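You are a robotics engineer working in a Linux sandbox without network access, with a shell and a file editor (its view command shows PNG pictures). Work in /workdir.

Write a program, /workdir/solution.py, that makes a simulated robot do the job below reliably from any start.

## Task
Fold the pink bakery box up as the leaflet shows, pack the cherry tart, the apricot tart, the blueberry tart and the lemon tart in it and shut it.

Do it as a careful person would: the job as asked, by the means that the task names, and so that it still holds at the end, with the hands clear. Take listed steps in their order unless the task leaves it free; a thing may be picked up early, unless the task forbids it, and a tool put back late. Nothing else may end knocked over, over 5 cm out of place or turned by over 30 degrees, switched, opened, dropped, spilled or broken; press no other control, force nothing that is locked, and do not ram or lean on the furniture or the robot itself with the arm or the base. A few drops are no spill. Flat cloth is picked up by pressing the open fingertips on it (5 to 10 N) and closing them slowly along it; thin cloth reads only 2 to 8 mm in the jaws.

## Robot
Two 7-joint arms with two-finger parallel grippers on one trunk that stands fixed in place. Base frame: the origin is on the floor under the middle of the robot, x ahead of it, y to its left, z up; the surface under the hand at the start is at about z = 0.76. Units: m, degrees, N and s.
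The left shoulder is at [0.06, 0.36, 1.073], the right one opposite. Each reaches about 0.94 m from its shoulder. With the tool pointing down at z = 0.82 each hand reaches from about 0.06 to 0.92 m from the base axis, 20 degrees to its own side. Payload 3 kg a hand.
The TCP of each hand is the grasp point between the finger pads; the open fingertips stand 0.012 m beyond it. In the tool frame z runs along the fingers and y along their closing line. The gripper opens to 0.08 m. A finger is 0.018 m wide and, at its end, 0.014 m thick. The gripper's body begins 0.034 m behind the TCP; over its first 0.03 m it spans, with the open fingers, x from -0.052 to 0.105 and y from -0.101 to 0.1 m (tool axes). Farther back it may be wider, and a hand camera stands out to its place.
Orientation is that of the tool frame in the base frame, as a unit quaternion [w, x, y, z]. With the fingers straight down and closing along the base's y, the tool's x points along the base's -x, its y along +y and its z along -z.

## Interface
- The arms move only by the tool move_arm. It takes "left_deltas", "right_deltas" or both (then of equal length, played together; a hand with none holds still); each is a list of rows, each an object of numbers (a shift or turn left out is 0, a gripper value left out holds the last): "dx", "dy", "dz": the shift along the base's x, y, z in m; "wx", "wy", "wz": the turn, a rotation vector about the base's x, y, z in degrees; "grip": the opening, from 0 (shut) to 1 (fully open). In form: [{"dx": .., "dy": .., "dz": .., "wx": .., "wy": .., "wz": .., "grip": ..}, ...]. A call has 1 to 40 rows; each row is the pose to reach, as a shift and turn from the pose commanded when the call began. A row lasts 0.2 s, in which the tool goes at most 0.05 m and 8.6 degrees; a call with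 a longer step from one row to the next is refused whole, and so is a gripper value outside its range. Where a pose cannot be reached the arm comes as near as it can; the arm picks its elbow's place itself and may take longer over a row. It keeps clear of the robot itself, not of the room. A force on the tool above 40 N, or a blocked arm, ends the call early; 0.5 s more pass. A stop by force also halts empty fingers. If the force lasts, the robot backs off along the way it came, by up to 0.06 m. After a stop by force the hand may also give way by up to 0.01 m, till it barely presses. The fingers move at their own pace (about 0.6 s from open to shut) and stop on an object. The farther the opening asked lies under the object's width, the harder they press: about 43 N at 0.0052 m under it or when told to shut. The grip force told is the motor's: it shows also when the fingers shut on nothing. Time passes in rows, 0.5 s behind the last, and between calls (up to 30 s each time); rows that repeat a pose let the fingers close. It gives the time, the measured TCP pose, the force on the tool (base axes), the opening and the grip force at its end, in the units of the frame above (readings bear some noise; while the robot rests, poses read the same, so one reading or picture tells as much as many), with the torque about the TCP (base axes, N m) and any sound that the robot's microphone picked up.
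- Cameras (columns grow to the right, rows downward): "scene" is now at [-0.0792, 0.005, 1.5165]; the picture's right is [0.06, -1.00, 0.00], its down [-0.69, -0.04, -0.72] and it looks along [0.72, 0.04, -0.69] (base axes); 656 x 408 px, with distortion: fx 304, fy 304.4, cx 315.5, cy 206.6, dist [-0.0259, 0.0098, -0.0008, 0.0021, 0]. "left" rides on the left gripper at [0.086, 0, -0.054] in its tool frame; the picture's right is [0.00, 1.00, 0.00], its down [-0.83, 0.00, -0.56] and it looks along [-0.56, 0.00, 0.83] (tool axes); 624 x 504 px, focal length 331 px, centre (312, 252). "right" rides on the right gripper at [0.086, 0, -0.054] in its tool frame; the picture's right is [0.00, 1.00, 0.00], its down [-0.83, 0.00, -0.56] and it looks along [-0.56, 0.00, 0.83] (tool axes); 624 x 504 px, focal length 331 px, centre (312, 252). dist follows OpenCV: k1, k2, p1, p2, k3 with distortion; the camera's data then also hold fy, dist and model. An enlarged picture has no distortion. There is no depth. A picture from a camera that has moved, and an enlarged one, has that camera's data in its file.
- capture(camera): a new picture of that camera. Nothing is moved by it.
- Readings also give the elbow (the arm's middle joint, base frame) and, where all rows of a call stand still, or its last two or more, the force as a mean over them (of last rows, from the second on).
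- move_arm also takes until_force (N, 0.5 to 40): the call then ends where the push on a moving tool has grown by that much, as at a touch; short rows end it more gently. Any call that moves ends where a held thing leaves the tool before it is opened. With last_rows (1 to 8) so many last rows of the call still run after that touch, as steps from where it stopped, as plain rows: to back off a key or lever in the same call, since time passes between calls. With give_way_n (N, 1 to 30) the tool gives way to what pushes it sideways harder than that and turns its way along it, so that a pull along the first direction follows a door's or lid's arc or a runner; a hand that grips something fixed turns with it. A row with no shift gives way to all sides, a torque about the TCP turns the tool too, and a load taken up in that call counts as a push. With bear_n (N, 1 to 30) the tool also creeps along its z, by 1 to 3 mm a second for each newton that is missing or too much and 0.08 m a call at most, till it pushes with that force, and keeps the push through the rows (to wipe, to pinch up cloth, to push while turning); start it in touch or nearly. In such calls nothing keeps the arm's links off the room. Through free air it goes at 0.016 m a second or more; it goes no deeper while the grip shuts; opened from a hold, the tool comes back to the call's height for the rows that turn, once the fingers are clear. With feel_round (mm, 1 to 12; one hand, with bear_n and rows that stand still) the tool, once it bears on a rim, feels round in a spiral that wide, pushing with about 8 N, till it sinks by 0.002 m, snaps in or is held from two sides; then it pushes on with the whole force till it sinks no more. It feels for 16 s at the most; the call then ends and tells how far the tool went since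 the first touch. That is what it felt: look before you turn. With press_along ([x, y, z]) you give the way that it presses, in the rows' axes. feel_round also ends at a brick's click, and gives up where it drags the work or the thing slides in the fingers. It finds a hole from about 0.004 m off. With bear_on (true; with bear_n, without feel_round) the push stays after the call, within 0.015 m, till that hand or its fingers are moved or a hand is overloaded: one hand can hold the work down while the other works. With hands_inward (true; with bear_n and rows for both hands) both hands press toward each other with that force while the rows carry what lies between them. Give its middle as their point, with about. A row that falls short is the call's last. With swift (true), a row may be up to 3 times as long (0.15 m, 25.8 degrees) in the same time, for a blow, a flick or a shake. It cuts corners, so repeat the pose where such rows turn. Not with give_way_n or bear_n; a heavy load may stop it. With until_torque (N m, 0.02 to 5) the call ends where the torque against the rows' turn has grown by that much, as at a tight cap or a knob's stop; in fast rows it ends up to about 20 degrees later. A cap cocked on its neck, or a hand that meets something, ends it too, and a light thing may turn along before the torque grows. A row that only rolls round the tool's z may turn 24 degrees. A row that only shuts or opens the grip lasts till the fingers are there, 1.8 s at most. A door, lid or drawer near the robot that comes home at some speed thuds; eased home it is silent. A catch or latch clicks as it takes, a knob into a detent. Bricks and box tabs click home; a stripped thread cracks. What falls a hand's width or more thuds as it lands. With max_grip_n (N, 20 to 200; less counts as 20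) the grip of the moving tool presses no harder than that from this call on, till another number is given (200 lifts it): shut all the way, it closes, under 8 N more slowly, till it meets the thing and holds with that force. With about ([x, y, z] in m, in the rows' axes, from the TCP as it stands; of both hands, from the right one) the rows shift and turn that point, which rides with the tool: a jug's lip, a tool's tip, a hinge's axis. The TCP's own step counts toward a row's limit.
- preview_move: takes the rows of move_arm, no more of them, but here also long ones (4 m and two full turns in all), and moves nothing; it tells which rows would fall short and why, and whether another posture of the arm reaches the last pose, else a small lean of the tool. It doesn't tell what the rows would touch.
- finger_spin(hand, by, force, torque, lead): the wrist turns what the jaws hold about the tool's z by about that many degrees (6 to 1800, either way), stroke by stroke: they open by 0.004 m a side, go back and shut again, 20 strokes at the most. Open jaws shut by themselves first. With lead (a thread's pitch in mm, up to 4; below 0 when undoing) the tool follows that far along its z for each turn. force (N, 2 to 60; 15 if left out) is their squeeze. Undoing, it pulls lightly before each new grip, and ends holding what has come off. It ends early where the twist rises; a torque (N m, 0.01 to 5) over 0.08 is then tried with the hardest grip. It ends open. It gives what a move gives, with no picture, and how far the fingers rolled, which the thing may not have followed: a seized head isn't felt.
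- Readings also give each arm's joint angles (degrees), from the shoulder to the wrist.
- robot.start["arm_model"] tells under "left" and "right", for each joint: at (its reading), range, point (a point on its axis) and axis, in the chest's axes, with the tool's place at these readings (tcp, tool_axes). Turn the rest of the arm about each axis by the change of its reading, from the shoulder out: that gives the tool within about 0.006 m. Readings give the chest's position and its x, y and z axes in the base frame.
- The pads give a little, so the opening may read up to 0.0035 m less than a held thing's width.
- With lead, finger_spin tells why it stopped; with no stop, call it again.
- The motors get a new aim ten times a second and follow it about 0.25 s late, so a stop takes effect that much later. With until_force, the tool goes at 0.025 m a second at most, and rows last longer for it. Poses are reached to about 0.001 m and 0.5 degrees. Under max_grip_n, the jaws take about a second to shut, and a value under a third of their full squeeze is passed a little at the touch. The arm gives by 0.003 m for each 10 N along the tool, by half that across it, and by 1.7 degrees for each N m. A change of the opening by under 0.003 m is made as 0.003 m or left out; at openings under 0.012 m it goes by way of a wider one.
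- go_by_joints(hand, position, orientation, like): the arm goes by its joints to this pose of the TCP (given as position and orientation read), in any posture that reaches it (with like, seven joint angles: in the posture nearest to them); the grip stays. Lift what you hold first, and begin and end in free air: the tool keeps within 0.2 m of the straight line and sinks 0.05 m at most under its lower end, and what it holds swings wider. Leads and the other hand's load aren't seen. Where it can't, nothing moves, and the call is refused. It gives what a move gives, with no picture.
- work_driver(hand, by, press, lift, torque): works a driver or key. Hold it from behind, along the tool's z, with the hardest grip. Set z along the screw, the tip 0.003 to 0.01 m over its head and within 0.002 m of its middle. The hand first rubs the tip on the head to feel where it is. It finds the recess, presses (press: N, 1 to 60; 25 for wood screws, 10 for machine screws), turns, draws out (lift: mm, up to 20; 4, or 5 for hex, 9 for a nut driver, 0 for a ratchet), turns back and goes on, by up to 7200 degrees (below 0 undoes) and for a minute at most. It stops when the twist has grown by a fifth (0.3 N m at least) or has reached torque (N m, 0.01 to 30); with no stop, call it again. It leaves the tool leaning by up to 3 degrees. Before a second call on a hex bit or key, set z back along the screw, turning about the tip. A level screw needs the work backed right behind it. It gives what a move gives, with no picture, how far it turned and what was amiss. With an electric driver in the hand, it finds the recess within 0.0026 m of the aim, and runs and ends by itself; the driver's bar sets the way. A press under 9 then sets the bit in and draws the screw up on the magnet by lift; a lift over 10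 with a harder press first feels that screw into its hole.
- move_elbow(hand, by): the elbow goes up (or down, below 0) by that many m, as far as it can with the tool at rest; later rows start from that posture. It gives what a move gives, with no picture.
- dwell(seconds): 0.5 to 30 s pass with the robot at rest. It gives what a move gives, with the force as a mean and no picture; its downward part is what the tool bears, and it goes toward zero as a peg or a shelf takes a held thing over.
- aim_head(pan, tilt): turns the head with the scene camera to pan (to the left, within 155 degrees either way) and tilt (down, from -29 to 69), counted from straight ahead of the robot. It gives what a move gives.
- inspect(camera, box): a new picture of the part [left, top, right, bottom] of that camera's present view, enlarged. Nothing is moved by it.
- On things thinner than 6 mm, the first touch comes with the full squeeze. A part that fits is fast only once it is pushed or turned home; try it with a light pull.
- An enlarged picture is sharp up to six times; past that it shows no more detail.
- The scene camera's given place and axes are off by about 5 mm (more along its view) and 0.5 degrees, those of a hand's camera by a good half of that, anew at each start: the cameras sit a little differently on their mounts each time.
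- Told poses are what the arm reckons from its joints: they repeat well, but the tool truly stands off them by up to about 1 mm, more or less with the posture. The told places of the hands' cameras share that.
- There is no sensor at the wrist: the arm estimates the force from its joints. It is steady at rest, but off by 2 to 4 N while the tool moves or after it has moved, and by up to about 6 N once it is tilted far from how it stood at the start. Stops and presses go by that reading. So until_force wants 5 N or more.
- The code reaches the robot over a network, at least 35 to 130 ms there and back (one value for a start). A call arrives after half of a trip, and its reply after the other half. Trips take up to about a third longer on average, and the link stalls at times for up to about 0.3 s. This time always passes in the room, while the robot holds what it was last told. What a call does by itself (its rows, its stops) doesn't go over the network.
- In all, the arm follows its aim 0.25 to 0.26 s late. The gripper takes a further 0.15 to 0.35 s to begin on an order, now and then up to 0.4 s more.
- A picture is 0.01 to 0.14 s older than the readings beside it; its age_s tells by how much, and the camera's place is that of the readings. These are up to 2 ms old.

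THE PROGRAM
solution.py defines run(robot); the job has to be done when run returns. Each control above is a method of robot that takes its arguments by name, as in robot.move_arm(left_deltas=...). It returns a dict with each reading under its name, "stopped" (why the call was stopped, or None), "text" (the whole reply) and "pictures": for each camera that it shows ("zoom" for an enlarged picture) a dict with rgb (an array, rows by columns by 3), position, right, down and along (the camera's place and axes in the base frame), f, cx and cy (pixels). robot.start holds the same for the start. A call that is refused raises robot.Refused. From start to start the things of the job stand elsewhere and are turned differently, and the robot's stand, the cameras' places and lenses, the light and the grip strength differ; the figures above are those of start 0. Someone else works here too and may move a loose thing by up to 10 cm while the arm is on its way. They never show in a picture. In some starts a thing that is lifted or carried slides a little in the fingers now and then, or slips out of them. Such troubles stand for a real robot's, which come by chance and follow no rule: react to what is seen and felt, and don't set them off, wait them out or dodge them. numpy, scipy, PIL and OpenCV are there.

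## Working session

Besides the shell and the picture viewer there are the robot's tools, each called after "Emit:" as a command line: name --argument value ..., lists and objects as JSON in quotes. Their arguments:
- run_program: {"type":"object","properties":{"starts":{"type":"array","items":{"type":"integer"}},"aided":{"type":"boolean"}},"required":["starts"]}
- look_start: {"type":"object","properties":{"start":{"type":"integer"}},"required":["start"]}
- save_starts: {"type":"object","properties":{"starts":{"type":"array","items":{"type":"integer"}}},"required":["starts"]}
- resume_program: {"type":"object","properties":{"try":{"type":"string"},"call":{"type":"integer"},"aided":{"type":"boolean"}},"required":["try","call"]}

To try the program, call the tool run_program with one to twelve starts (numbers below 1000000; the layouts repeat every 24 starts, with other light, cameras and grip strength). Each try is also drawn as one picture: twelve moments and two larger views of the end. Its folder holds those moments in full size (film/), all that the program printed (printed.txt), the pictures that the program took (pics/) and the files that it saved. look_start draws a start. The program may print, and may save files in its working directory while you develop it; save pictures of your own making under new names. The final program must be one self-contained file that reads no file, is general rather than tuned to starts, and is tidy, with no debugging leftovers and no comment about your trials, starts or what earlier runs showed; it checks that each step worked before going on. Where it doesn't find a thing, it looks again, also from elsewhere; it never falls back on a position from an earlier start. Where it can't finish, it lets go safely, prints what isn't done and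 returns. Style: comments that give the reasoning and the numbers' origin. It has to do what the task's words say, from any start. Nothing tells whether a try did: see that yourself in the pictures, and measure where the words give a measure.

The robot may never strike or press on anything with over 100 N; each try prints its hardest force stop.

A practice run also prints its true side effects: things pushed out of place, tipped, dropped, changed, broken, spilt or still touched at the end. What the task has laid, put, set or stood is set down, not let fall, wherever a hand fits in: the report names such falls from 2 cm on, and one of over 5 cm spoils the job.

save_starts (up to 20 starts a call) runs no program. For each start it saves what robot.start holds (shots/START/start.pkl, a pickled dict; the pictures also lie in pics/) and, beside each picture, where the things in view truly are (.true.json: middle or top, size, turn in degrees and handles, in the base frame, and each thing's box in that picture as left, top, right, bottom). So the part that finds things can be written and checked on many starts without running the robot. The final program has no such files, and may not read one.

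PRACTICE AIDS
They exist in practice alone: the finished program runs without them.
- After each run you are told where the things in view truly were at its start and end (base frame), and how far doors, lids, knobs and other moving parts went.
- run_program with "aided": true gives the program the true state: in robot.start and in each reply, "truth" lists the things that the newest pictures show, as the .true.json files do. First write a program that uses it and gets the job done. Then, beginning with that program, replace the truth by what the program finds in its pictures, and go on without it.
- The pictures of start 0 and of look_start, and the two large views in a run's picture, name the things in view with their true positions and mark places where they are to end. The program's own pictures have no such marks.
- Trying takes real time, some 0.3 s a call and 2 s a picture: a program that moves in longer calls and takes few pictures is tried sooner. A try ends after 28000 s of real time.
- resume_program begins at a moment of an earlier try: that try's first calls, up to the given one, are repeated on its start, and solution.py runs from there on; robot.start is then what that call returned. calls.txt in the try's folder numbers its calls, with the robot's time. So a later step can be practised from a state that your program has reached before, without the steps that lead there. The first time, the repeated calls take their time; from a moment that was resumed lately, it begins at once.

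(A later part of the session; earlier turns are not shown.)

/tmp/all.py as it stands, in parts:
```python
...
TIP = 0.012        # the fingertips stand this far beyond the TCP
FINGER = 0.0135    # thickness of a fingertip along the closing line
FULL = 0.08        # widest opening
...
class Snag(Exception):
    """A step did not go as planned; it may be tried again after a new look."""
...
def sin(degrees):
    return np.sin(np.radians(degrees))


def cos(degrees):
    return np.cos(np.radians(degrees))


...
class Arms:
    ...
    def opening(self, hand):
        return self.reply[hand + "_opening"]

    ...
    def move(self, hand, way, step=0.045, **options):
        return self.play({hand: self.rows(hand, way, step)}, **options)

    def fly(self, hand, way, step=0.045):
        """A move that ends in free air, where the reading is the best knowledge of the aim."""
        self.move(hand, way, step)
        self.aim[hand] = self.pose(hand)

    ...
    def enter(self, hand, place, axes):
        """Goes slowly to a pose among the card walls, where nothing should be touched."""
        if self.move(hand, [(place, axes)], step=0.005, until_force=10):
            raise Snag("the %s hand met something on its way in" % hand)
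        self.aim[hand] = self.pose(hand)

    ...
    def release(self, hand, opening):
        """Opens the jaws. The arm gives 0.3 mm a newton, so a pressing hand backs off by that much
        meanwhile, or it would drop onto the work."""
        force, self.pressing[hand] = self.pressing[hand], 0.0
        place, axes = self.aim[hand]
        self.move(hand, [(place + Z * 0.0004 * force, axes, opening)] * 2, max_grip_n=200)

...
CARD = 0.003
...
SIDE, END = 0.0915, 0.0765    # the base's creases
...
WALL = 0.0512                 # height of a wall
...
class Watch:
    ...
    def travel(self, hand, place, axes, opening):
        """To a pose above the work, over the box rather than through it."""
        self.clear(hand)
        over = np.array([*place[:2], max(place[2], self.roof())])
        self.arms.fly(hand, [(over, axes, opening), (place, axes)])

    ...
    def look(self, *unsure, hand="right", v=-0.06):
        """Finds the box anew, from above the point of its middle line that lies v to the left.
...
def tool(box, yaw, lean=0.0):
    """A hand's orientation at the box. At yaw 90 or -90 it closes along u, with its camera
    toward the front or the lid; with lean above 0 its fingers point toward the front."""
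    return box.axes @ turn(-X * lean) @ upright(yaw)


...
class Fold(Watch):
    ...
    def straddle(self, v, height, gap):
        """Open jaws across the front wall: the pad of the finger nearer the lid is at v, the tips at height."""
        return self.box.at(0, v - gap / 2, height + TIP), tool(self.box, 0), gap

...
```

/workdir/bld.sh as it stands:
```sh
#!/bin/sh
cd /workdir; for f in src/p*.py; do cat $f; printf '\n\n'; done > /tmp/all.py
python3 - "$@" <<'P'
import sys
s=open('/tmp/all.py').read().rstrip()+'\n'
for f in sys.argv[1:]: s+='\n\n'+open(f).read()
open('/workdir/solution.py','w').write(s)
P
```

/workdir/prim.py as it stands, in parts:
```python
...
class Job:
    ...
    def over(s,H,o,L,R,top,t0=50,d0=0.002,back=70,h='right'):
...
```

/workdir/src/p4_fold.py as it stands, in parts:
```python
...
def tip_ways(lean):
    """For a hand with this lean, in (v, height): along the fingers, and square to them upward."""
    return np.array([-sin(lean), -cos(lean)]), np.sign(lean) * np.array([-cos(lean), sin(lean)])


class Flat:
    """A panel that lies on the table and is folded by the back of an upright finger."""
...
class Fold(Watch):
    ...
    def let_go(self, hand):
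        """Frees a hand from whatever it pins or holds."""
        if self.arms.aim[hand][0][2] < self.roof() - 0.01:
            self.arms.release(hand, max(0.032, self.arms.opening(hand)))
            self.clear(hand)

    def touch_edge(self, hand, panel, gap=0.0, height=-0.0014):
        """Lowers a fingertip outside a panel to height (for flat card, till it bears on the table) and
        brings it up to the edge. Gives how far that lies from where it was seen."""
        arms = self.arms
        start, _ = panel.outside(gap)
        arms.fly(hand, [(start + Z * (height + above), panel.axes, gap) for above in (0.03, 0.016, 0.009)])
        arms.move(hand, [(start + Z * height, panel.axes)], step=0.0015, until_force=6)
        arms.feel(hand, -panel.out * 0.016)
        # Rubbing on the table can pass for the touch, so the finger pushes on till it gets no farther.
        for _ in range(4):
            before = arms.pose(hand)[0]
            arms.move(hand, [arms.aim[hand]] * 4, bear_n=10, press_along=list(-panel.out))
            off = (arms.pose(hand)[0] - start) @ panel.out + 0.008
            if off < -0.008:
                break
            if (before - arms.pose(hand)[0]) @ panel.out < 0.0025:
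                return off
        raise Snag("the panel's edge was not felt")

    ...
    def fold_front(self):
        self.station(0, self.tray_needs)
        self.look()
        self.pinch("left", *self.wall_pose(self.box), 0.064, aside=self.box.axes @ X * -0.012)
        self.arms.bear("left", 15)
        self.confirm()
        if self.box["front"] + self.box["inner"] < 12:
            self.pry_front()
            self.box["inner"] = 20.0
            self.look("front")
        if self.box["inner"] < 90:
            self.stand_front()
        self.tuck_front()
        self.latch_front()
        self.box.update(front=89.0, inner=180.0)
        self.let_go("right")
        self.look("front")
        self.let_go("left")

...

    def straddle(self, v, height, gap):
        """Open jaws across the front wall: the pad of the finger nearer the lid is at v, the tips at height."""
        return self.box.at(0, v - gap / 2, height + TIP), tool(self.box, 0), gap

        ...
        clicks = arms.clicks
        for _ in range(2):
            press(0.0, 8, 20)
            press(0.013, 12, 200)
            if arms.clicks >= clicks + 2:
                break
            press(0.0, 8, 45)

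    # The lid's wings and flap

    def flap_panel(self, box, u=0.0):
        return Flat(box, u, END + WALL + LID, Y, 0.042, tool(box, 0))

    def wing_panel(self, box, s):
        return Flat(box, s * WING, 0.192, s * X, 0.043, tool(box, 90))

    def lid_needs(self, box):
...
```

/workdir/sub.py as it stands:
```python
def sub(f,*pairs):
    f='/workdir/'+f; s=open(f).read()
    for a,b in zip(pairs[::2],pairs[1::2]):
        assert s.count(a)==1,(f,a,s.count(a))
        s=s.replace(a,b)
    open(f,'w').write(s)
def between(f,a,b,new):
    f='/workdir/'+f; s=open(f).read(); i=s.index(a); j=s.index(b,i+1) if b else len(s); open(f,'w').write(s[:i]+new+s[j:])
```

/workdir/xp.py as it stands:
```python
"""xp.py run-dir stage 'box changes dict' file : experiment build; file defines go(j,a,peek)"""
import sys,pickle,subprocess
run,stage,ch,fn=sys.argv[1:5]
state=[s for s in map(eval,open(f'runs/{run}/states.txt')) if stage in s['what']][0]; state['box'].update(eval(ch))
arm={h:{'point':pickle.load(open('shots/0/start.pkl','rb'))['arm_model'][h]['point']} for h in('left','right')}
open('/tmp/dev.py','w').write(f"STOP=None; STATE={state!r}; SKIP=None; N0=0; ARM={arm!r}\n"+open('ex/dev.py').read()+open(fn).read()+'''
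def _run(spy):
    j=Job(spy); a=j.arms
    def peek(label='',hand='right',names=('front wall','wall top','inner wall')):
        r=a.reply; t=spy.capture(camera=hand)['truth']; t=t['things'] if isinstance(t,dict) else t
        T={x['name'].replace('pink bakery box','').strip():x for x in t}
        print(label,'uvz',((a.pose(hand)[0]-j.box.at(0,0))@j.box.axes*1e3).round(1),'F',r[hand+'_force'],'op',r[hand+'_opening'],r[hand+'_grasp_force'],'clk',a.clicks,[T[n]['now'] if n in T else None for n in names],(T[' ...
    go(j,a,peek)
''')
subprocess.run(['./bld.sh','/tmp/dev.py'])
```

```bash
cd /workdir && for s in 1 3 7 22 19; do echo "#### $s"; grep -E "stand_front|tuck_front|latch_front" runs/061_start$s/trace.txt | awk '!/touch_edge/' | head -19 | sed 's/<fold_front.*_a//; s/<fold_front[^ ]*//' | cut -c1-120; done; echo; grep -E "latch_front|tuck" runs/058_start0/trace.txt | sed 's/<fold_front[^ ]*//' | cut -c1-120; echo '### 12'; sed -n '/^15[2-9] /p;/^16[0-9] /p;/^17[0-9] /p' runs/061_start12/trace.txt | sed 's/<fold_front[^ ]*//' | cut -c1-130
```

```text
#### 1
168 372.2 r fly<travel<stand_front 7 [0.6757, -0.5492, 0.8338] [-0.6, -0.9, 1.5] 0.036 0.1 q7 -19
173 387.5 r stand_front 40 [0.677, -0.4343, 0.8605] [-0.4, -3.4, 2.5] 0.0356 0.0 q7 -8
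174 392.1 r stand_front 17 [0.678, -0.3944, 0.826] [-0.3, -1.5, 5.3] 0.0512 0.1 q7 -5
175 393.9 r tuck_front 6 [0.6783, -0.3869, 0.8155] [-1.7, -1.8, 4.9] 0.0538 0.0 q7 -4
176 395.4 r tuck_front 5 [0.6779, -0.3837, 0.8069] [-2.9, -5.3, 11.2] 0.0383 4.8 q7 -3
177 397.4 r tuck_front 5 [0.6782, -0.3888, 0.7989] [-1.5, 2.4, 0.2] 0.0304 1.7 q7 -4
178 398.6 r tuck_front 3 [0.6791, -0.3946, 0.7962] [-4.0, 6.5, 9.3] 0.0195 23.0 q7 -5
179 399.3 r squeeze<latch_front 1 [0.6791, -0.3947, 0.7962] [-2.9, 1.9, 8.7] 0.0191 23.7 q7 -5
180 400.1 r squeeze<latch_front 1 [0.6791, -0.3947, 0.7963] [-1.8, 1.9, 8.2] 0.0191 22.9 q7 -5
181 400.9 r squeeze<latch_front 1 [0.6785, -0.3949, 0.7962] [-0.5, 2.2, 2.3] 0.0191 22.6 q7 -5
182 401.6 r squeeze<latch_front 1 [0.6785, -0.3951, 0.7964] [-1.3, 1.7, 0.5] 0.0188 21.9 q7 -5
183 402.4 r squeeze<latch_front 1 [0.6788, -0.3952, 0.7977] [-1.2, 0.8, -1.3] 0.0185 21.3 q7 -5
184 403.1 r squeeze<latch_front 1 [0.6785, -0.3957, 0.7996] [-1.4, 3.2, -3.0] 0.0178 19.8 q7 -5
185 403.9 r squeeze<latch_front 1 [0.6788, -0.3963, 0.801] [-0.1, 1.8, -3.5] 0.0172 18.3 q7 -5
186 404.7 r squeeze<latch_front 1 [0.6783, -0.3965, 0.8028] [-0.5, 1.8, -3.8] 0.0168 17.7 q7 -4
187 405.4 r squeeze<latch_front 1 [0.6788, -0.3966, 0.8038] [-2.1, 2.5, -3.8] 0.0168 16.7 q7 -5
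188 406.2 r squeeze<latch_front 1 [0.6785, -0.3967, 0.8055] [-1.2, 2.4, -4.0] 0.0165 16.2 q7 -4
204 429.9 r fly<travel<tuck_front 5 [0.6791, -0.4131, 0.8606] [-0.9, -1.0, -0.4] 0.0799 0.0 q7 -5
205 433.0 r enter<tuck_front 13 [0.679, -0.4132, 0.7994] [-0.4, -2.5, 1.0] 0.0799 0.0 q7 -6
#### 3
167 379.9 r fly<travel<stand_front 7 [0.7246, -0.5158, 0.8328] [1.6, -0.4, -1.1] 0.0361 0.2 q7 -12
172 395.7 r stand_front 40 [0.7239, -0.4015, 0.8609] [2.8, -2.1, 1.4] 0.0356 0.1 q7 -2
173 399.7 r stand_front 17 [0.7229, -0.3609, 0.8267] [3.1, -0.8, 4.9] 0.0504 0.2 q7 1
174 401.4 r tuck_front 6 [0.7228, -0.3534, 0.8149] [1.5, -1.3, 3.7] 0.0532 0.1 q7 2
175 403.1 r tuck_front 5 [0.7233, -0.3521, 0.8065] [-2.5, -7.1, 10.8] 0.0378 3.0 q7 3
176 405.9 r tuck_front 5 [0.7241, -0.3564, 0.7948] [-0.7, 2.6, 1.8] 0.0294 1.6 q7 2
177 407.1 r tuck_front 3 [0.7234, -0.3632, 0.7935] [0.7, 5.4, 1.1] 0.0202 19.9 q7 2
178 407.9 r squeeze<latch_front 1 [0.7239, -0.3631, 0.7935] [1.6, 0.1, 0.3] 0.0202 20.0 q7 1
179 408.7 r squeeze<latch_front 1 [0.7237, -0.3633, 0.7939] [1.2, 1.2, -0.7] 0.0202 19.1 q7 2
180 410.1 r squeeze<latch_front 1 [0.724, -0.3632, 0.7956] [0.5, 1.3, -0.7] 0.019 22.5 q7 2
181 410.9 r squeeze<latch_front 1 [0.7236, -0.3635, 0.797] [0.7, 1.2, -2.4] 0.0185 20.3 q7 2
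182 411.7 r squeeze<latch_front 1 [0.724, -0.3635, 0.7977] [-0.7, 2.5, -2.7] 0.0182 19.5 q7 2
183 412.5 r squeeze<latch_front 1 [0.7237, -0.3639, 0.7994] [0.0, 2.4, -2.4] 0.0174 18.0 q7 2
184 413.3 r squeeze<latch_front 1 [0.7235, -0.3643, 0.8013] [0.1, 2.0, -3.3] 0.0168 16.7 q7 2
185 414.1 r squeeze<latch_front 1 [0.7239, -0.3644, 0.8019] [-1.0, 2.2, -3.7] 0.0165 16.3 q7 2
186 414.9 r squeeze<latch_front 1 [0.7239, -0.3643, 0.803] [-0.9, 1.9, -4.6] 0.0165 15.2 q7 2
187 415.8 r squeeze<latch_front 1 [0.7234, -0.3648, 0.8044] [0.7, 2.3, -4.3] 0.0162 14.9 q7 2
203 440.0 r fly<travel<stand_front 5 [0.729, -0.4404, 0.9161] [0.9, 0.0, 0.6] 0.0361 0.1 q7 -7
204 443.2 r enter<stand_front 13 [0.7295, -0.4438, 0.8547] [0.6, 1.0, 1.0] 0.0361 0.0 q7 -7
#### 7
177 400.6 r fly<travel<stand_front 7 [0.7191, -0.5301, 0.8338] [0.8, 1.1, 0.7] 0.0361 0.0 q7 -10
182 416.1 r stand_front 40 [0.7177, -0.4112, 0.8613] [2.6, -2.6, 3.7] 0.0358 0.0 q7 1
183 420.6 r stand_front 16 [0.7172, -0.3752, 0.8265] [2.2, -0.6, 3.8] 0.0507 0.0 q7 4
184 422.4 r tuck_front 6 [0.7167, -0.3677, 0.8155] [0.4, -0.5, 4.9] 0.0529 0.0 q7 5
185 424.0 r tuck_front 5 [0.717, -0.365, 0.8071] [-1.5, -3.4, 11.8] 0.0384 3.3 q7 6
186 425.6 r tuck_front 5 [0.7177, -0.3689, 0.7959] [-1.0, -4.7, 8.0] 0.0308 3.9 q7 6
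187 426.8 r tuck_front 3 [0.7177, -0.374, 0.794] [2.5, -0.8, 4.1] 0.0207 25.0 q7 5
188 427.6 r squeeze<latch_front 1 [0.7177, -0.3739, 0.794] [5.4, -5.1, 3.8] 0.0204 24.1 q7 4
189 428.4 r squeeze<latch_front 1 [0.7177, -0.3738, 0.794] [4.2, -5.2, 0.2] 0.0202 23.4 q7 4
190 429.3 r squeeze<latch_front 1 [0.7174, -0.3738, 0.7945] [4.2, -5.1, -1.4] 0.0202 23.3 q7 5
191 430.1 r squeeze<latch_front 1 [0.7177, -0.3733, 0.7952] [3.6, -5.1, -2.2] 0.0202 23.6 q7 5
192 430.9 r squeeze<latch_front 1 [0.7172, -0.3733, 0.7969] [4.3, -4.8, -2.3] 0.0202 22.7 q7 5
193 431.7 r squeeze<latch_front 1 [0.7173, -0.3733, 0.7977] [3.8, -5.7, -3.1] 0.0199 23.2 q7 5
194 432.5 r squeeze<latch_front 1 [0.7169, -0.3733, 0.7989] [3.1, -3.6, -4.0] 0.0199 22.4 q7 5
195 433.3 r squeeze<latch_front 1 [0.7167, -0.3733, 0.8002] [4.5, -5.3, -4.8] 0.0199 22.3 q7 5
196 434.1 r squeeze<latch_front 1 [0.7172, -0.373, 0.8008] [4.8, -5.2, -5.4] 0.0196 22.3 q7 5
197 434.9 r squeeze<latch_front 1 [0.7163, -0.3736, 0.8027] [6.3, -4.3, -5.6] 0.0196 20.9 q7 5
213 459.7 r fly<travel<tuck_front 5 [0.7194, -0.3924, 0.8629] [0.4, 0.3, 0.7] 0.0801 0.0 q7 2
214 462.9 r enter<tuck_front 13 [0.72, -0.3918, 0.8013] [0.2, -0.7, 1.4] 0.0801 0.0 q7 3
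#### 22
166 369.5 r fly<travel<stand_front 7 [0.6774, -0.5651, 0.8339] [0.9, -1.4, -1.3] 0.036 0.0 q7 -21
171 385.7 r stand_front 40 [0.6762, -0.4463, 0.8605] [0.8, -2.8, 1.5] 0.0358 0.1 q7 -10
172 389.5 r stand_front 16 [0.6765, -0.4106, 0.8266] [2.0, -0.9, 4.3] 0.0482 0.2 q7 -7
173 391.2 r tuck_front 6 [0.6765, -0.4039, 0.8156] [0.0, -2.0, 3.3] 0.0521 0.1 q7 -6
174 392.8 r tuck_front 5 [0.6765, -0.4018, 0.807] [-1.8, -6.6, 10.0] 0.0381 4.0 q7 -5
175 394.4 r tuck_front 5 [0.6767, -0.4054, 0.7966] [0.7, -6.4, 10.2] 0.03 5.1 q7 -6
176 395.5 r tuck_front 3 [0.6769, -0.4104, 0.7954] [2.4, -1.7, 5.4] 0.0197 30.2 q7 -8
177 396.3 r squeeze<latch_front 1 [0.6769, -0.4103, 0.7954] [-0.5, -6.6, 5.8] 0.0195 29.9 q7 -7
178 397.0 r squeeze<latch_front 1 [0.677, -0.4102, 0.7954] [2.6, -5.3, 3.6] 0.0195 29.7 q7 -7
179 397.8 r squeeze<latch_front 1 [0.677, -0.4102, 0.7956] [3.6, -5.6, -0.2] 0.0193 29.5 q7 -7
180 398.8 r squeeze<latch_front 1 [0.6768, -0.4104, 0.7963] [4.5, -5.3, -0.2] 0.0192 28.6 q7 -7
181 399.5 r squeeze<latch_front 1 [0.677, -0.4105, 0.797] [4.2, -6.5, -0.6] 0.0182 36.7 q7 -8
182 400.3 r squeeze<latch_front 1 [0.6765, -0.411, 0.7983] [3.8, -5.5, -1.9] 0.0175 34.7 q7 -8
183 401.1 r squeeze<latch_front 1 [0.6765, -0.4113, 0.7994] [3.8, -6.1, -3.1] 0.0167 30.9 q7 -8
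184 401.9 r squeeze<latch_front 1 [0.6761, -0.4117, 0.8008] [4.0, -8.0, -3.5] 0.016 28.3 q7 -7
185 402.7 r squeeze<latch_front 1 [0.6762, -0.4119, 0.8016] [4.5, -8.2, -4.6] 0.0155 26.6 q7 -7
186 403.4 r squeeze<latch_front 1 [0.6764, -0.4121, 0.803] [3.9, -7.4, -5.5] 0.0146 23.0 q7 -7
202 425.4 r fly<travel<stand_front 5 [0.6803, -0.4895, 0.9167] [-1.5, -0.6, -1.5] 0.036 0.1 q7 -14
203 428.6 r enter<stand_front 13 [0.6814, -0.4919, 0.8558] [-1.1, -2.4, -0.3] 0.036 0.0 q7 -15
#### 19
199 436.3 r fly<travel<stand_front 7 [0.6902, -0.6024, 0.8338] [-0.8, 0.3, 1.5] 0.036 0.0 q7 -17
204 452.2 r stand_front 40 [0.6687, -0.4864, 0.8606] [0.9, -3.7, 1.7] 0.0358 0.1 q7 -8
205 455.9 r stand_front 16 [0.6626, -0.4509, 0.8268] [0.8, 0.8, 5.2] 0.0502 0.6 q7 -2
206 457.7 r tuck_front 6 [0.6613, -0.4444, 0.815] [-0.4, -1.7, 4.9] 0.0531 0.1 q7 -1
207 459.3 r tuck_front 5 [0.6611, -0.4409, 0.806] [1.7, -2.5, 10.2] 0.037 2.3 q7 0
208 461.4 r tuck_front 5 [0.6621, -0.4446, 0.7954] [3.3, 0.1, 1.7] 0.029 4.7 q7 0
209 462.5 r tuck_front 3 [0.6634, -0.4508, 0.7954] [-3.7, 5.1, 8.1] 0.0186 38.7 q7 -2
210 463.3 r squeeze<latch_front 1 [0.6634, -0.4506, 0.7955] [-1.2, 0.6, 8.5] 0.0182 37.9 q7 -2
211 464.0 r squeeze<latch_front 1 [0.6631, -0.4508, 0.7955] [0.3, 3.3, 4.6] 0.0182 36.8 q7 -2
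212 464.8 r squeeze<latch_front 1 [0.663, -0.451, 0.7959] [-0.9, 3.1, 1.6] 0.0179 37.1 q7 -2
213 465.5 r squeeze<latch_front 1 [0.6628, -0.4517, 0.7969] [2.5, 0.5, -1.0] 0.0168 32.0 q7 -2
214 466.3 r squeeze<latch_front 1 [0.6633, -0.4524, 0.7984] [1.2, 1.2, -2.6] 0.015 24.9 q7 -2
215 467.6 r squeeze<latch_front 1 [0.6643, -0.4546, 0.8003] [0.9, -3.2, -0.6] 0.0091 40.2 q7 -2
216 468.5 r squeeze<latch_front 1 [0.6643, -0.4552, 0.7992] [0.6, 0.5, 4.6] 0.0091 39.8 q7 -2
217 470.7 r press<latch_front 8 [0.6652, -0.4551, 0.7944] [-5.4, 1.6, 24.8] 0.0094 21.4 q7 -1
218 473.7 r press<latch_front 12 [0.6643, -0.4561, 0.7797] [-10.9, 2.2, 24.7] 0.0125 0.0 q7 0

213 446.1 r tuck_front 6 [0.6739, -0.2838, 0.816] [-2.9, -0.9, 8.2] 0.0527 0.0 q7 4
214 447.8 r tuck_front 5 [0.674, -0.2803, 0.8067] [0.5, -3.6, 12.2] 0.0373 3.6 q7 4
215 449.5 r tuck_front 5 [0.6748, -0.2835, 0.7952] [2.2, -1.6, 12.0] 0.0288 3.8 q7 4
216 450.7 r tuck_front 3 [0.6747, -0.2883, 0.795] [2.5, 4.7, 9.2] 0.0191 38.7 q7 2
217 451.6 r squeeze<latch_front 1 [0.6747, -0.2882, 0.7951] [2.6, 0.7, 8.6] 0.0189 37.6 q7 2
218 452.4 r squeeze<latch_front 1 [0.6747, -0.2882, 0.7951] [4.2, 0.9, 6.0] 0.0187 37.3 q7 2
219 453.2 r squeeze<latch_front 1 [0.6745, -0.2883, 0.7952] [4.7, 0.8, 4.5] 0.0187 36.8 q7 2
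220 454.1 r squeeze<latch_front 1 [0.6742, -0.2886, 0.7958] [4.4, 0.2, 1.7] 0.0185 35.7 q7 3
221 454.9 r squeeze<latch_front 1 [0.6743, -0.2886, 0.7961] [3.4, 0.2, 1.0] 0.0184 35.0 q7 3
222 455.8 r squeeze<latch_front 1 [0.6742, -0.2889, 0.7977] [2.4, 0.1, 0.0] 0.0176 32.5 q7 3
223 456.6 r squeeze<latch_front 1 [0.6737, -0.2895, 0.7993] [2.5, 0.1, -0.9] 0.0167 27.8 q7 3
224 458.2 r squeeze<latch_front 1 [0.6744, -0.2926, 0.8013] [0.4, -5.7, -1.7] 0.0094 36.0 q7 2
225 459.0 r squeeze<latch_front 1 [0.674, -0.2928, 0.7996] [0.4, -1.1, 2.0] 0.0094 43.1 q7 3
226 461.2 r press<latch_front 8 [0.6758, -0.2928, 0.795] [-4.8, -2.8, 25.4] 0.0095 22.8 q7 3
227 464.3 r press<latch_front 12 [0.6745, -0.2921, 0.7792] [-5.1, 1.1, 24.5] 0.0126 0.4 q7 3
### 12
152 338.4 r fly<travel<pry_front 7 [0.6691, -0.4805, 0.8225] [0.8, -0.1, -1.4] 0.0 21.7 q7 -5
153 339.5 r fly<touch_edge<_t<pry_front 3 [0.6696, -0.4811, 0.7787] [1.9, -0.3, -0.8] 0.0 21.5 q7 -5
154 341.5 r touch_edge<_t<pry_front 6 [0.6686, -0.4804, 0.7723] [1.8, 0.5, 0.3] 0.0 21.9 q7 -5
155 344.1 r shift<feel<touch_edge<_t<pry_front 11 [0.6693, -0.4697, 0.7725] [2.1, -2.0, -0.7] 0.0 22.1 q7 -4
156 345.5 r touch_edge<_t<pry_front 4 [0.6699, -0.4682, 0.7728] [4.8, -9.0, -0.7] 0.0 21.7 q7 -4
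157 348.4 r pry_front 12 [0.6694, -0.4628, 0.7915] [4.1, -11.5, -1.9] 0.0 21.7 q7 6
158 351.4 r pry_front 12 [0.6697, -0.4549, 0.8104] [4.2, -9.0, -0.7] 0.0 21.7 q7 15
159 354.4 r pry_front 12 [0.6698, -0.4436, 0.8283] [4.8, -9.1, -0.7] 0.0 21.3 q7 23
160 355.7 r shift<pry_front 4 [0.669, -0.4703, 0.8275] [0.5, 0.7, -0.1] 0.0 22.1 q7 20
161 357.0 r fly<pry_front 4 [0.6684, -0.4661, 0.8375] [0.3, 0.3, -2.9] 0.0 21.6 q7 -7
162 358.5 r rise<clear<view<look<_l 4 [0.6678, -0.4669, 0.8718] [1.4, 0.1, -1.5] 0.0 21.9 q7 -7
163 360.8 r fly<view<view<look<_l 5 [0.6994, -0.3356, 1.0469] [-0.2, 0.5, 0.4] 0.0 21.4 q7 4
165 364.0 r fly<travel<stand_front 7 [0.67, -0.4964, 0.8338] [1.2, -1.8, -1.9] 0.036 0.0 q7 -10
166 365.3 r fly<touch_edge<_t<stand_front 3 [0.6702, -0.4964, 0.7827] [1.6, -0.4, -0.9] 0.036 0.0 q7 -10
167 367.1 r touch_edge<_t<stand_front 6 [0.6698, -0.4972, 0.7738] [1.3, 0.3, 0.5] 0.036 0.0 q7 -10
168 369.6 r shift<feel<touch_edge<_t<stand_front 11 [0.6703, -0.4878, 0.7744] [2.9, -2.0, -1.6] 0.0357 0.0 q7 -9
169 371.0 r touch_edge<_t<stand_front 4 [0.6706, -0.4865, 0.7747] [3.6, -8.2, -1.7] 0.0346 0.0 q7 -8
170 379.5 r stand_front 40 [0.6691, -0.3998, 0.8577] [1.8, -2.0, -1.0] 0.036 0.1 q7 -1
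171 384.9 r stand_front 21 [0.6692, -0.3424, 0.825] [1.7, -0.1, 0.5] 0.0505 0.0 q7 5
172 386.7 r tuck_front 6 [0.6688, -0.3345, 0.814] [1.2, -1.1, 1.2] 0.0535 0.1 q7 6
173 388.2 r tuck_front 5 [0.6686, -0.3295, 0.8021] [1.3, 0.2, 0.1] 0.0365 0.1 q7 6
174 389.8 r tuck_front 5 [0.6686, -0.333, 0.7915] [1.5, -1.0, -0.1] 0.0295 0.2 q7 6
175 390.9 r tuck_front 3 [0.6691, -0.341, 0.7923] [0.1, -0.7, -2.4] 0.0136 0.0 q7 6
176 392.0 r squeeze<latch_front 1 [0.6689, -0.3409, 0.7926] [0.3, -0.7, -3.3] 0.0 21.3 q7 6
177 393.4 r release<let_go<withdraw<_a 2 [0.6687, -0.3409, 0.793] [0.3, -1.1, -3.5] 0.0321 0.1 q7 6
178 395.1 r rise<clear<let_go<withdraw<_a 6 [0.6685, -0.3409, 0.8716] [0.4, -1.8, -1.2] 0.0321 0.1 q7 4
179 396.6 l release<let_go<withdraw<_a 2 [0.5763, -0.2319, 0.7927] [0.7, 0.8, -1.3] 0.0319 0.1 q7 -45
```

```bash
cd /workdir
for s in 1 3 7 12 19 22; do grep -m1 "r fly<view" runs/061_start$s/trace.txt | awk '{print $(NF-2)}'; done | xargs
cat > ex/x3.py <<'EOF'
def go(j,a,peek):
    box=j.box
    def at(angle):
        arm = np.interp(angle, [0, 60], [0.030, 0.038])
        v = -0.0697 + arm * cos(angle) + CARD / 2 * sin(angle)
        return j.straddle(v, WALL - arm * sin(angle) + CARD / 2 * cos(angle), v + np.interp(angle, [20, 40], [0.092, 0.0785]))
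    for low, high in ((24, 41), (44, 61)):
        a.move("right", [at(angle) for angle in range(low, high, 4)])
    peek('60')
    W=np.array([-0.0785,0.052])
    def ways(l): return np.array([-sin(l),-cos(l)]),np.array([-cos(l),sin(l)])
    def pose(l,depth,gap):
        along,up=ways(l); return box.at(0,*(W-up*gap/2+along*(depth-TIP))),tool(box,0,l)
    def tipat(l,T):
        along,up=ways(l); gap=(W-T)@up; return (*pose(l,(T-W)@along,gap),gap)
    a.move('right',[tipat(4,[-.051,.018]),tipat(8,[-.052,.015]),tipat(12,[-.053,.013])]); peek('lean')
    a.move('right',[tipat(12,[-.056,.011]),tipat(12,[-.059,.010])]); peek('in')
    depth=(np.array([-.059,.010])-W)@ways(12)[0]
    for l in (12,12,10,8,6,4,2,0,-2,-4):
        a.move('right',[(*pose(l,depth,a.opening('right')-.001),0.0)]*2,max_grip_n=200); peek('roll %d'%l)
        if a.opening('right')<.0115: break
    peek('end',names=('left side','left front ear'))
EOF
python3 xp.py 061_start3 roll "dict(x=.723,y=-.293,yaw=.3,front=89,inner=180)" ex/x3.py
```

```text
19.7 18.4 19.8 22.1 30.4 29.5
```

Emit:
resume_program --try "061_start3" --call 174 --aided true

```text
start 3: the program ran to its end; ended at 413 s after 16 calls; force stops 0; side effects: bakery box front is still touched; bakery box inner is still touched; bakery box left side is still touched; picture: runs/062_start3/film.png
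truly, at the start (base frame, m): pink bakery box middle [0.725, -0.224, 0.761], turned 4.0 degrees; cherry tart middle [0.744, 0.399, 0.774], turned -19.0 degrees; pink bakery box inside top [0.725, -0.223, 0.763], turned 4.0 degrees; apricot tart middle [0.827, 0.37, 0.774], turned 4.0 degrees; blueberry tart middle [0.72, 0.331, 0.774], turned 27.0 degrees; lemon tart middle [0.803, 0.302, 0.774], turned 50.0 degrees; pink bakery box left back ear middle [0.6, -0.132, 0.761], turned to 0.0 degrees (shut 90.0, open 0.0); pink bakery box back wall middle [0.717, -0.123, 0.761], turned to -0.0 degrees (shut 90.0, open 0.0); pink bakery box left side middle [0.608, -0.234, 0.761], turned to -0.0 degrees (shut 90.0, open 0.0); measure button middle [0.707, 0.497, 0.789], slid to -0.0 (shut 0.0, open 0.003); pink bakery box left lid wing middle [0.603, -0.031, 0.761], turned to 0.0 degrees (shut 90.0, open 0.0); pink bakery box lid middle [0.709, -0.026, 0.761], turned to 0.0 degrees (shut 90.0, open 0.0); laser measure middle [0.725, 0.5, 0.773], turned 8.0 degrees; tin tart tray middle [0.774, 0.35, 0.766], turned -19.0 degrees; pink bakery box right back ear middle [0.833, -0.114, 0.761], turned to 0.0 degrees (shut 90.0, open 0.0); pink bakery box left front ear middle [0.616, -0.336, 0.761], turned to -0.0 degrees (shut 90.0, open 0.0)
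truly, at the end (base frame, m): pink bakery box middle [0.721, -0.295, 0.761], turned 0.0 degrees; cherry tart middle [0.744, 0.399, 0.774], turned -19.0 degrees; pink bakery box inside top [0.721, -0.293, 0.763], turned 0.0 degrees; apricot tart middle [0.827, 0.37, 0.774], turned 4.0 degrees; blueberry tart middle [0.72, 0.331, 0.774], turned 27.0 degrees; lemon tart middle [0.803, 0.302, 0.774], turned 50.0 degrees; pink bakery box inner wall middle [0.721, -0.365, 0.79], turned to 110.0 degrees (shut 90.0, open 0.0); pink bakery box front wall middle [0.721, -0.371, 0.787], turned to 90.4 degrees (shut 90.0, open 0.0); pink bakery box wall top middle [0.721, -0.368, 0.814], turned to 70.1 degrees (shut 90.0, open 0.0); pink bakery box left side middle [0.63, -0.295, 0.787], turned to 89.6 degrees (shut 90.0, open 0.0); pink bakery box back wall middle [0.721, -0.192, 0.762], turned to 0.0 degrees (shut 90.0, open 0.0); pink bakery box right side middle [0.813, -0.295, 0.787], turned to 90.1 degrees (shut 90.0, open 0.0); pink bakery box right back ear middle [0.784, -0.22, 0.787], turned to 87.1 degrees (shut 90.0, open 0.0); pink bakery box left lid wing middle [0.614, -0.093, 0.762], turned to 0.0 degrees (shut 90.0, open 0.0); pink bakery box lid middle [0.721, -0.095, 0.762], turned to -0.0 degrees (shut 90.0, open 0.0); pink bakery box right lid wing middle [0.827, -0.092, 0.762], turned to 0.1 degrees (shut 90.0, open 0.0)
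truly, parts that move: pink bakery box left back ear turns from 90 (shut) to 0 (open) degrees: 0 at the start, -43.5 to 147.8 on the way, 86.8 at the end; pink bakery box back wall turns from 90 (shut) to 0 (open) degrees: -0 at the start, -0.5 to 0.4 on the way, 0 at the end; pink bakery box left side turns from 90 (shut) to 0 (open) degrees: -0 at the start, -2 to 152.1 on the way, 89.6 at the end; measure button slides from 0 (shut) to 3 (open) mm: -0 at the start, -0 to -0 on the way, -0 at the end; pink bakery box left lid wing turns from 90 (shut) to 0 (open) degrees: 0 at the start, 0 to 0 on the way, 0 at the end; pink bakery box lid turns from 90 (shut) to 0 (open) degrees: 0 at the start, 0 to 0 on the way, -0 at the end; pink bakery box right back ear turns from 90 (shut) to 0 (open) degrees: 0 at the start, -30.6 to 148.2 on the way, 87.1 at the end; pink bakery box left front ear turns from 90 (shut) to 0 (open) degrees: -0 at the start, -43.1 to 148.9 on the way, 89.9 at the end
```

```bash
cd /workdir && cut -c1-200 $(ls -d runs/* | tail -1)/log.txt
```

```text
60 uvz [  0.5 -64.7  32.5] F [1.4, -0.7, 6.4] op 0.028 3.0 clk 0 [90.5, 97.8, 50.7] ([0.721, -0.294, 0.761], 0)
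lean uvz [  0.2 -66.1  28.7] F [1.4, -0.3, 4.8] op 0.0336 1.1 clk 0 [90.3, 97.7, 57.4] ([0.721, -0.294, 0.761], 0)
in uvz [  0.4 -67.2  27. ] F [-0.7, 4.6, 8.0] op 0.0286 2.1 clk 0 [88.8, 97.0, 62.4] ([0.721, -0.294, 0.761], 0)
roll 12 uvz [  1.1 -73.   28.4] F [0.8, -6.6, 11.6] op 0.0123 24.3 clk 0 [90.5, 69.7, 110.3] ([0.721, -0.293, 0.761], 0)
roll 12 uvz [  0.7 -74.   28.4] F [0.4, 5.0, 7.3] op 0.012 24.1 clk 0 [90.4, 70.0, 110.1] ([0.721, -0.294, 0.761], 0)
roll 10 uvz [  0.5 -74.4  28.2] F [-1.4, 5.3, 6.7] op 0.0115 24.2 clk 0 [90.4, 70.0, 110.0] ([0.721, -0.295, 0.761], 0)
roll 8 uvz [  0.4 -74.6  27.8] F [-0.5, 2.8, 5.8] op 0.0109 23.8 clk 0 [90.4, 70.1, 110.0] ([0.721, -0.295, 0.761], 0)
end uvz [  0.4 -74.6  27.8] F [-0.5, 2.8, 5.8] op 0.0109 23.8 clk 0 [89.6, 89.9] ([0.721, -0.295, 0.761], 0)
END t 412.5 calls 16
```

```bash
cd /workdir
cat > /tmp/e1.py <<'EOF'
from sub import *
sub('src/p4_fold.py','height=-0.0014):','height=-0.004):',
'''        arms.fly(hand, [(start + Z * (height + above), panel.axes, gap) for above in (0.03, 0.016, 0.009)])
''','''        arms.fly(hand, [(start + Z * (max(0, height) + above), panel.axes, gap) for above in (0.03, 0.016, 0.007)])
''','''        if self.box["inner"] < 90:
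            self.stand_front()
        self.tuck_front()
        self.latch_front()
        self.box.update(front=89.0, inner=180.0)
''','''        try:
            if self.box["front"] > 22 and self.box["inner"] > 55:
                self.regain_front()
            else:
                self.stand_front()
            self.tuck_front()
            self.latch_front()
        finally:
            # Should the wall spring out again, it needs room and will come to rest about like this.
            self.box.update(front=50.0, inner=100.0)
            self.arms.release("right", FULL)
        self.box.update(front=89.0, inner=180.0)
''')
between('src/p4_fold.py','    def straddle(',"    # The lid's wings",'''    def astride(self, tip, gap, lean=0.0):
        """Jaws across the front wall, with the pad's corner of the outer fingertip at tip = (v, height)."""
        along, inward = np.array([[-sin(lean), -cos(lean)], [cos(lean), -sin(lean)]])
        return self.box.at(0, *(tip + inward * gap / 2 - along * TIP)), tool(self.box, 0, lean), gap

    def stand_front(self):
        """The inner finger stands the front wall up by the inner wall's edge, then tips that over. The edge
        is taken up by friction until the inner wall is 42 degrees steep; from there it can be pushed."""
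        def at(front, inner):
            slope = front + inner
            along = np.array([-cos(slope), sin(slope)])
            tip = WALL * np.array([-cos(front), sin(front)]) + CARD / 2 * np.array([-sin(slope), -cos(slope)])
            tip += 0.056 * along - [0, 0.014] if slope < 90 else 0.042 * along
            gap = np.interp(slope, [150, 180], [0.036, 0.05])
            return self.astride((tip[0] - END - FINGER - gap, max(tip[1], 0)), gap)

        front, inner = max(0.0, self.box["front"] - 2), self.box["inner"]
        place, axes, gap = at(front, inner)
        panel = Flat(self.box, 0, 0, -Y, (self.box.at(0, 0) - place) @ self.box.axes @ Y - gap / 2 - FINGER, axes)
        self.travel("right", place + panel.out * 0.008 + Z * 0.06, axes, gap)
        off = np.zeros(3)
        if front + inner < 35:
            self.touch_edge("right", panel, gap)
            off = self.arms.pose("right")[0] - place
        else:
            self.arms.enter("right", place + panel.out * 0.012, axes)
        steep = max(inner, 42)
        way = [*(at(front, angle) for angle in np.arange(inner + 2, steep, 2)),
               *(at(angle, steep) for angle in np.arange(front, 90, 3)),
               *(at(90, angle) for angle in np.linspace(steep, 90, 11))]
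        self.arms.move("right", [(place + off * max(0, 1 - k / 25), *rest) for k, (place, *rest) in enumerate(way)])
        # The outer finger comes down wide of the wall's top.
        self.arms.move("right", [self.tucking(angle) for angle in range(0, 21, 4)])

    def regain_front(self):
        """For a wall that has been rolled and has sprung out again. The outer finger of a leaning hand stands
        it up; then the hand rights itself, which brings the inner finger down on the inner wall."""
        def under(front):
            return np.array([-END - 0.038 * cos(front) - 0.002 * sin(front), 0.038 * sin(front) - 0.002 * cos(front)])

        along, up = tip_ways(-40)
        tip = under(self.box["front"]) - up * 0.012
        self.travel("right", *self.astride(tip - along * 0.07, FULL, -40))
        self.arms.enter("right", *self.astride(tip, FULL, -40)[:2])
        self.arms.move("right", [self.astride(under(front), FULL, -40) for front in np.linspace(self.box["front"], 90, 12)])
        self.arms.move("right", [self.astride(under(90), gap, -40) for gap in np.linspace(FULL, 0.052, 8)])
        self.arms.move("right", [self.astride(under(90), 0.044 - 0.0002 * lean, lean) for lean in range(-36, 1, 4)])

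    def tucking(self, angle):
        """The inner fingertip on the inner wall, that far below level, and the outer one beside the front wall."""
        arm = np.interp(angle, [0, 60], [0.030, 0.038])
        inner = -0.0697 + arm * cos(angle) + CARD / 2 * sin(angle)
        outer = np.interp(angle, [20, 40], [-0.092, -0.0785])
        return self.astride((outer, WALL - arm * sin(angle) + CARD / 2 * cos(angle)), inner - outer)

    def tuck_front(self):
        """Pushes the inner wall down inside. The jaws lag behind the arm, so they get time to catch up."""
        for angles in (range(24, 41, 4), range(44, 61, 4)):
            self.arms.move("right", [*map(self.tucking, angles)])

    def latch_front(self):
        """Squeezes the double wall shut and presses its tabs into their slots."""
        arms = self.arms

        def clamping(lean, gap, depth=0.037):
            """The outer finger lies on the wall's upper edge and reaches depth below it."""
            return self.astride([-0.0785, 0.052] + depth * np.array([-sin(lean), -cos(lean)]), gap, lean)

        def press(opening, rows, grip):
            arms.move("right", [(*arms.aim["right"], opening)] * rows, bear_n=25, press_along=[0, 0, -1], max_grip_n=grip)
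            arms.pressing["right"] = 25

        # The tabs are 2 mm too long to pass over the base. A leaning hand pushes them low down, where the
        # leverage is best, and as it rights itself its inner pad drags them up.
        arms.move("right", [clamping(4, 0.03, 0.032), clamping(8, 0.031, 0.033), clamping(12, 0.031, 0.034),
                            clamping(12, 0.028)])
        for lean in (12, 12, 8, 4, 0):
            gap = min(0.018, arms.opening("right") - 0.001)
            arms.move("right", [(*clamping(lean, gap)[:2], 0.0)] * 2, max_grip_n=35)
        # Closed up, the two walls and the ears between them measure 10 mm.
        if not 0.007 < arms.opening("right") < 0.0115:
            raise Snag("the inner wall did not close up")
        # Under a light grip the outer pad slips while the inner one takes its wall down into the slots.
        # Then the jaws slide down till the palm presses the tabs home.
        clicks = arms.clicks
        for _ in range(2):
            press(0.0, 8, 20)
            press(0.013, 12, 200)
            if arms.clicks >= clicks + 2:
                break
            press(0.0, 8, 35)

''')
EOF
PYTHONPATH=. python3 /tmp/e1.py
cat > ex/x4.py <<'EOF'
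def go(j,a,peek):
    m=a.move
    def mv(*x,**k):
        r=m(*x,**k); peek(sys._getframe(1).f_code.co_name[:9]); return r
    a.move=mv
    j.tuck_front(); j.latch_front(); a.release('right',FULL); a.move=m
    j.let_go('right'); j.look('front')
EOF
python3 xp.py 061_start3 roll "dict(x=.723,y=-.293,yaw=.3,front=89,inner=180)" ex/x4.py
```

```text
(no output)
```

Emit:
resume_program --try "061_start3" --call 174 --aided true

```text
start 3: the program ran to its end; ended at 417 s after 19 calls; force stops 1, the hardest at 53 N; side effects: bakery box left side is still touched; picture: runs/063_start3/film.png
truly, at the start (base frame, m): pink bakery box middle [0.725, -0.224, 0.761], turned 4.0 degrees; cherry tart middle [0.744, 0.399, 0.774], turned -19.0 degrees; pink bakery box inside top [0.725, -0.223, 0.763], turned 4.0 degrees; apricot tart middle [0.827, 0.37, 0.774], turned 4.0 degrees; blueberry tart middle [0.72, 0.331, 0.774], turned 27.0 degrees; lemon tart middle [0.803, 0.302, 0.774], turned 50.0 degrees; pink bakery box left back ear middle [0.6, -0.132, 0.761], turned to 0.0 degrees (shut 90.0, open 0.0); pink bakery box back wall middle [0.717, -0.123, 0.761], turned to -0.0 degrees (shut 90.0, open 0.0); pink bakery box left side middle [0.608, -0.234, 0.761], turned to -0.0 degrees (shut 90.0, open 0.0); measure button middle [0.707, 0.497, 0.789], slid to -0.0 (shut 0.0, open 0.003); pink bakery box left lid wing middle [0.603, -0.031, 0.761], turned to 0.0 degrees (shut 90.0, open 0.0); pink bakery box lid middle [0.709, -0.026, 0.761], turned to 0.0 degrees (shut 90.0, open 0.0); laser measure middle [0.725, 0.5, 0.773], turned 8.0 degrees; tin tart tray middle [0.774, 0.35, 0.766], turned -19.0 degrees; pink bakery box right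 back ear middle [0.833, -0.114, 0.761], turned to 0.0 degrees (shut 90.0, open 0.0); pink bakery box left front ear middle [0.616, -0.336, 0.761], turned to -0.0 degrees (shut 90.0, open 0.0)
truly, at the end (base frame, m): pink bakery box middle [0.722, -0.295, 0.762], turned 0.0 degrees; pink bakery box inside top [0.722, -0.293, 0.763], turned 0.0 degrees; apricot tart middle [0.827, 0.37, 0.774], turned 4.0 degrees; pink bakery box front wall middle [0.722, -0.372, 0.787], turned to 89.5 degrees (shut 90.0, open 0.0); pink bakery box inner wall middle [0.722, -0.365, 0.788], turned to 91.4 degrees (shut 90.0, open 0.0); pink bakery box wall top middle [0.722, -0.368, 0.813], turned to 87.8 degrees (shut 90.0, open 0.0); pink bakery box left back ear middle [0.658, -0.22, 0.787], turned to 86.8 degrees (shut 90.0, open 0.0); pink bakery box left side middle [0.63, -0.295, 0.787], turned to 89.4 degrees (shut 90.0, open 0.0); pink bakery box right front ear middle [0.784, -0.368, 0.787], turned to 89.6 degrees (shut 90.0, open 0.0); pink bakery box back wall middle [0.721, -0.193, 0.762], turned to -0.0 degrees (shut 90.0, open 0.0); pink bakery box right side middle [0.813, -0.295, 0.787], turned to 89.9 degrees (shut 90.0, open 0.0); pink bakery box left lid wing middle [0.615, -0.093, 0.762], turned to 0.0 degrees (shut 90.0, open 0.0); pink bakery box lid middle [0.721, -0.096, 0.762], turned to 0.0 degrees (shut 90.0, open 0.0); pink bakery box lid flap middle [0.721, -0.003, 0.761], turned to 0.0 degrees (shut 90.0, open 0.0); nut bowl middle [0.96, -0.68, 0.781], turned 0.0 degrees; yellow t-shirt middle [0.752, -0.779, 0.798], its own corners (two of the hem, then the upper outer ends) [[0.69, -0.778, 0.767], [0.745, -0.772, 0.766], [0.784, -0.873, 0.766],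 [0.709, -0.707, 0.766]], the middle of its top edge [0.84, -0.798, 0.767], 20% lying open
truly, parts that move: pink bakery box left back ear turns from 90 (shut) to 0 (open) degrees: 0 at the start, 0 to 86.8 on the way, 86.8 at the end; pink bakery box back wall turns from 90 (shut) to 0 (open) degrees: -0 at the start, -0 to -0 on the way, -0 at the end; pink bakery box left side turns from 90 (shut) to 0 (open) degrees: -0 at the start, -0 to 90 on the way, 89.4 at the end; measure button slides from 0 (shut) to 3 (open) mm: -0 at the start, -0 to -0 on the way, -0 at the end; pink bakery box left lid wing turns from 90 (shut) to 0 (open) degrees: 0 at the start, 0 to 0 on the way, 0 at the end; pink bakery box lid turns from 90 (shut) to 0 (open) degrees: 0 at the start, 0 to 0 on the way, 0 at the end; pink bakery box right back ear turns from 90 (shut) to 0 (open) degrees: 0 at the start, 0 to 87.1 on the way, 87.1 at the end; pink bakery box left front ear turns from 90 (shut) to 0 (open) degrees: -0 at the start, -0 to 90.1 on the way, 90 at the end
```

```bash
cd /workdir && cut -c1-170 $(ls -d runs/* | tail -1)/log.txt
```

```text
tuck_fron uvz [  0.4 -60.2  43.4] F [-0.9, -0.5, 7.2] op 0.037 1.0 clk 0 [90.5, 98.2, 27.7] ([0.721, -0.294, 0.761], 0)
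tuck_fron uvz [  0.5 -64.2  31.2] F [1.9, -0.1, 3.8] op 0.0294 4.2 clk 0 [90.4, 97.5, 51.5] ([0.721, -0.294, 0.761], 0)
latch_fro uvz [  0.5 -66.6  28.4] F [-1.5, 4.6, 11.3] op 0.0283 3.2 clk 0 [89.6, 97.3, 61.0] ([0.721, -0.294, 0.761], 0)
latch_fro uvz [  0.6 -74.6  29.6] F [-0.7, 1.1, 10.1] op 0.012 23.9 clk 0 [90.5, 69.8, 110.2] ([0.721, -0.295, 0.761], 0)
latch_fro uvz [  0.6 -74.7  29.6] F [-2.1, 7.1, 8.9] op 0.012 24.1 clk 0 [90.4, 70.2, 109.9] ([0.721, -0.295, 0.761], 0)
latch_fro uvz [  0.6 -75.   29.2] F [-1.5, 3.0, 7.7] op 0.0109 23.6 clk 0 [90.4, 70.2, 109.9] ([0.721, -0.295, 0.761], 0)
latch_fro uvz [  0.9 -75.4  28.7] F [-1.4, 0.6, 8.1] op 0.0098 23.7 clk 0 [90.5, 70.3, 109.8] ([0.721, -0.295, 0.761], 0)
latch_fro uvz [  0.9 -75.5  28.5] F [1.9, -1.6, 7.0] op 0.0092 24.0 clk 0 [90.0, 70.3, 109.8] ([0.721, -0.295, 0.761], 0)
  >> 17 r mv<press<latch_front<go ['heard: click, click']
press uvz [  0.7 -75.4  27.3] F [-6.7, 0.3, 24.7] op 0.0095 24.0 clk 2 [89.7, 80.2, 100.2] ([0.721, -0.295, 0.761], 0)
  >> 19 r mv<press<latch_front<go ['stopped in row 2 (right hand): the force on the tool passed its limit at 53 N (the readings are from after the stop); the commande']
Traceback (most recent call last):
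  File "solution.py", line 1542, in run
    try: _run(spy)
         ~~~~^^^^^
  File "solution.py", line 1560, in _run
    go(j,a,peek)
    ~~^^^^^^^^^^
  File "solution.py", line 1551, in go
    j.tuck_front(); j.latch_front(); a.release('right',FULL); a.move=m
                    ~~~~~~~~~~~~~^^
  File "solution.py", line 1092, in latch_front
    press(0.013, 12, 200)
    ~~~~~^^^^^^^^^^^^^^^^
  File "solution.py", line 1074, in press
    arms.move("right", [(*arms.aim["right"], opening)] * rows, bear_n=25, press_along=[0, 0, -1], max_grip_n=grip)
    ~~~~~~~~~^^^^^^^^^^^^^^^^^^^^^^^^^^^^^^^^^^^^^^^^^^^^^^^^^^^^^^^^^^^^^^^^^^^^^^^^^^^^^^^^^^^^^^^^^^^^^^^^^^^^^
  File "solution.py", line 1549, in mv
    r=m(*x,**k); peek(sys._getframe(1).f_code.co_name[:9]); return r
  File "solution.py", line 150, in move
    return self.play({hand: self.rows(hand, way, step)}, **options)
           ~~~~~~~~~^^^^^^^^^^^^^^^^^^^^^^^^^^^^^^^^^^^^^^^^^^^^^^^
  File "solution.py", line 145, in play
    raise Snag(stopped.split(";")[0])
<run_path>.Snag: stopped in row 2 (right hand): the force on the tool passed its limit at 53 N (the readings are from after the stop)

END t 416.8 calls 19
```

```bash
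cd /workdir && cat > /tmp/e1.py <<'EOF'
from sub import *
between('src/p4_fold.py','        def press(opening, rows, grip):',"        # The tabs are 2 mm",'')
between('src/p4_fold.py','        # Under a light grip the outer pad',"    # The lid's wings",'''        # Under a light grip the outer pad slips while the inner one takes its wall down into the slots.
        # Then the jaws ease, under less force so that the hand does not drop, and the palm presses the tabs home.
        clicks = arms.clicks
        for _ in range(2):
            for force, opening, rows in ((25, 0.0, 8), (10, 0.0, 3), (10, 0.013, 8), (25, 0.013, 6)):
                arms.pressing["right"] = force
                arms.move("right", [(*arms.aim["right"], opening)] * rows,
                          bear_n=force, press_along=[0, 0, -1], max_grip_n=20)
            if arms.clicks >= clicks + 2:
                break

''')
EOF
PYTHONPATH=. python3 /tmp/e1.py
cat > ex/x4.py <<'EOF'
def go(j,a,peek):
    m=a.move
    def mv(*x,**k):
        r=m(*x,**k); peek(sys._getframe(1).f_code.co_name[:9]); return r
    j.tuck_front(); a.release('right',FULL); j.box.update(front=50.,inner=100.); j.let_go('right'); j.look('front')
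    a.move=mv
    j.regain_front(); j.tuck_front(); j.latch_front(); a.release('right',FULL); a.move=m; j.box.update(front=89.,inner=180.)
    j.let_go('right'); j.look('front')
EOF
python3 xp.py 061_start3 roll "dict(x=.723,y=-.293,yaw=.3,front=89,inner=180)" ex/x4.py
```

```text
(no output)
```

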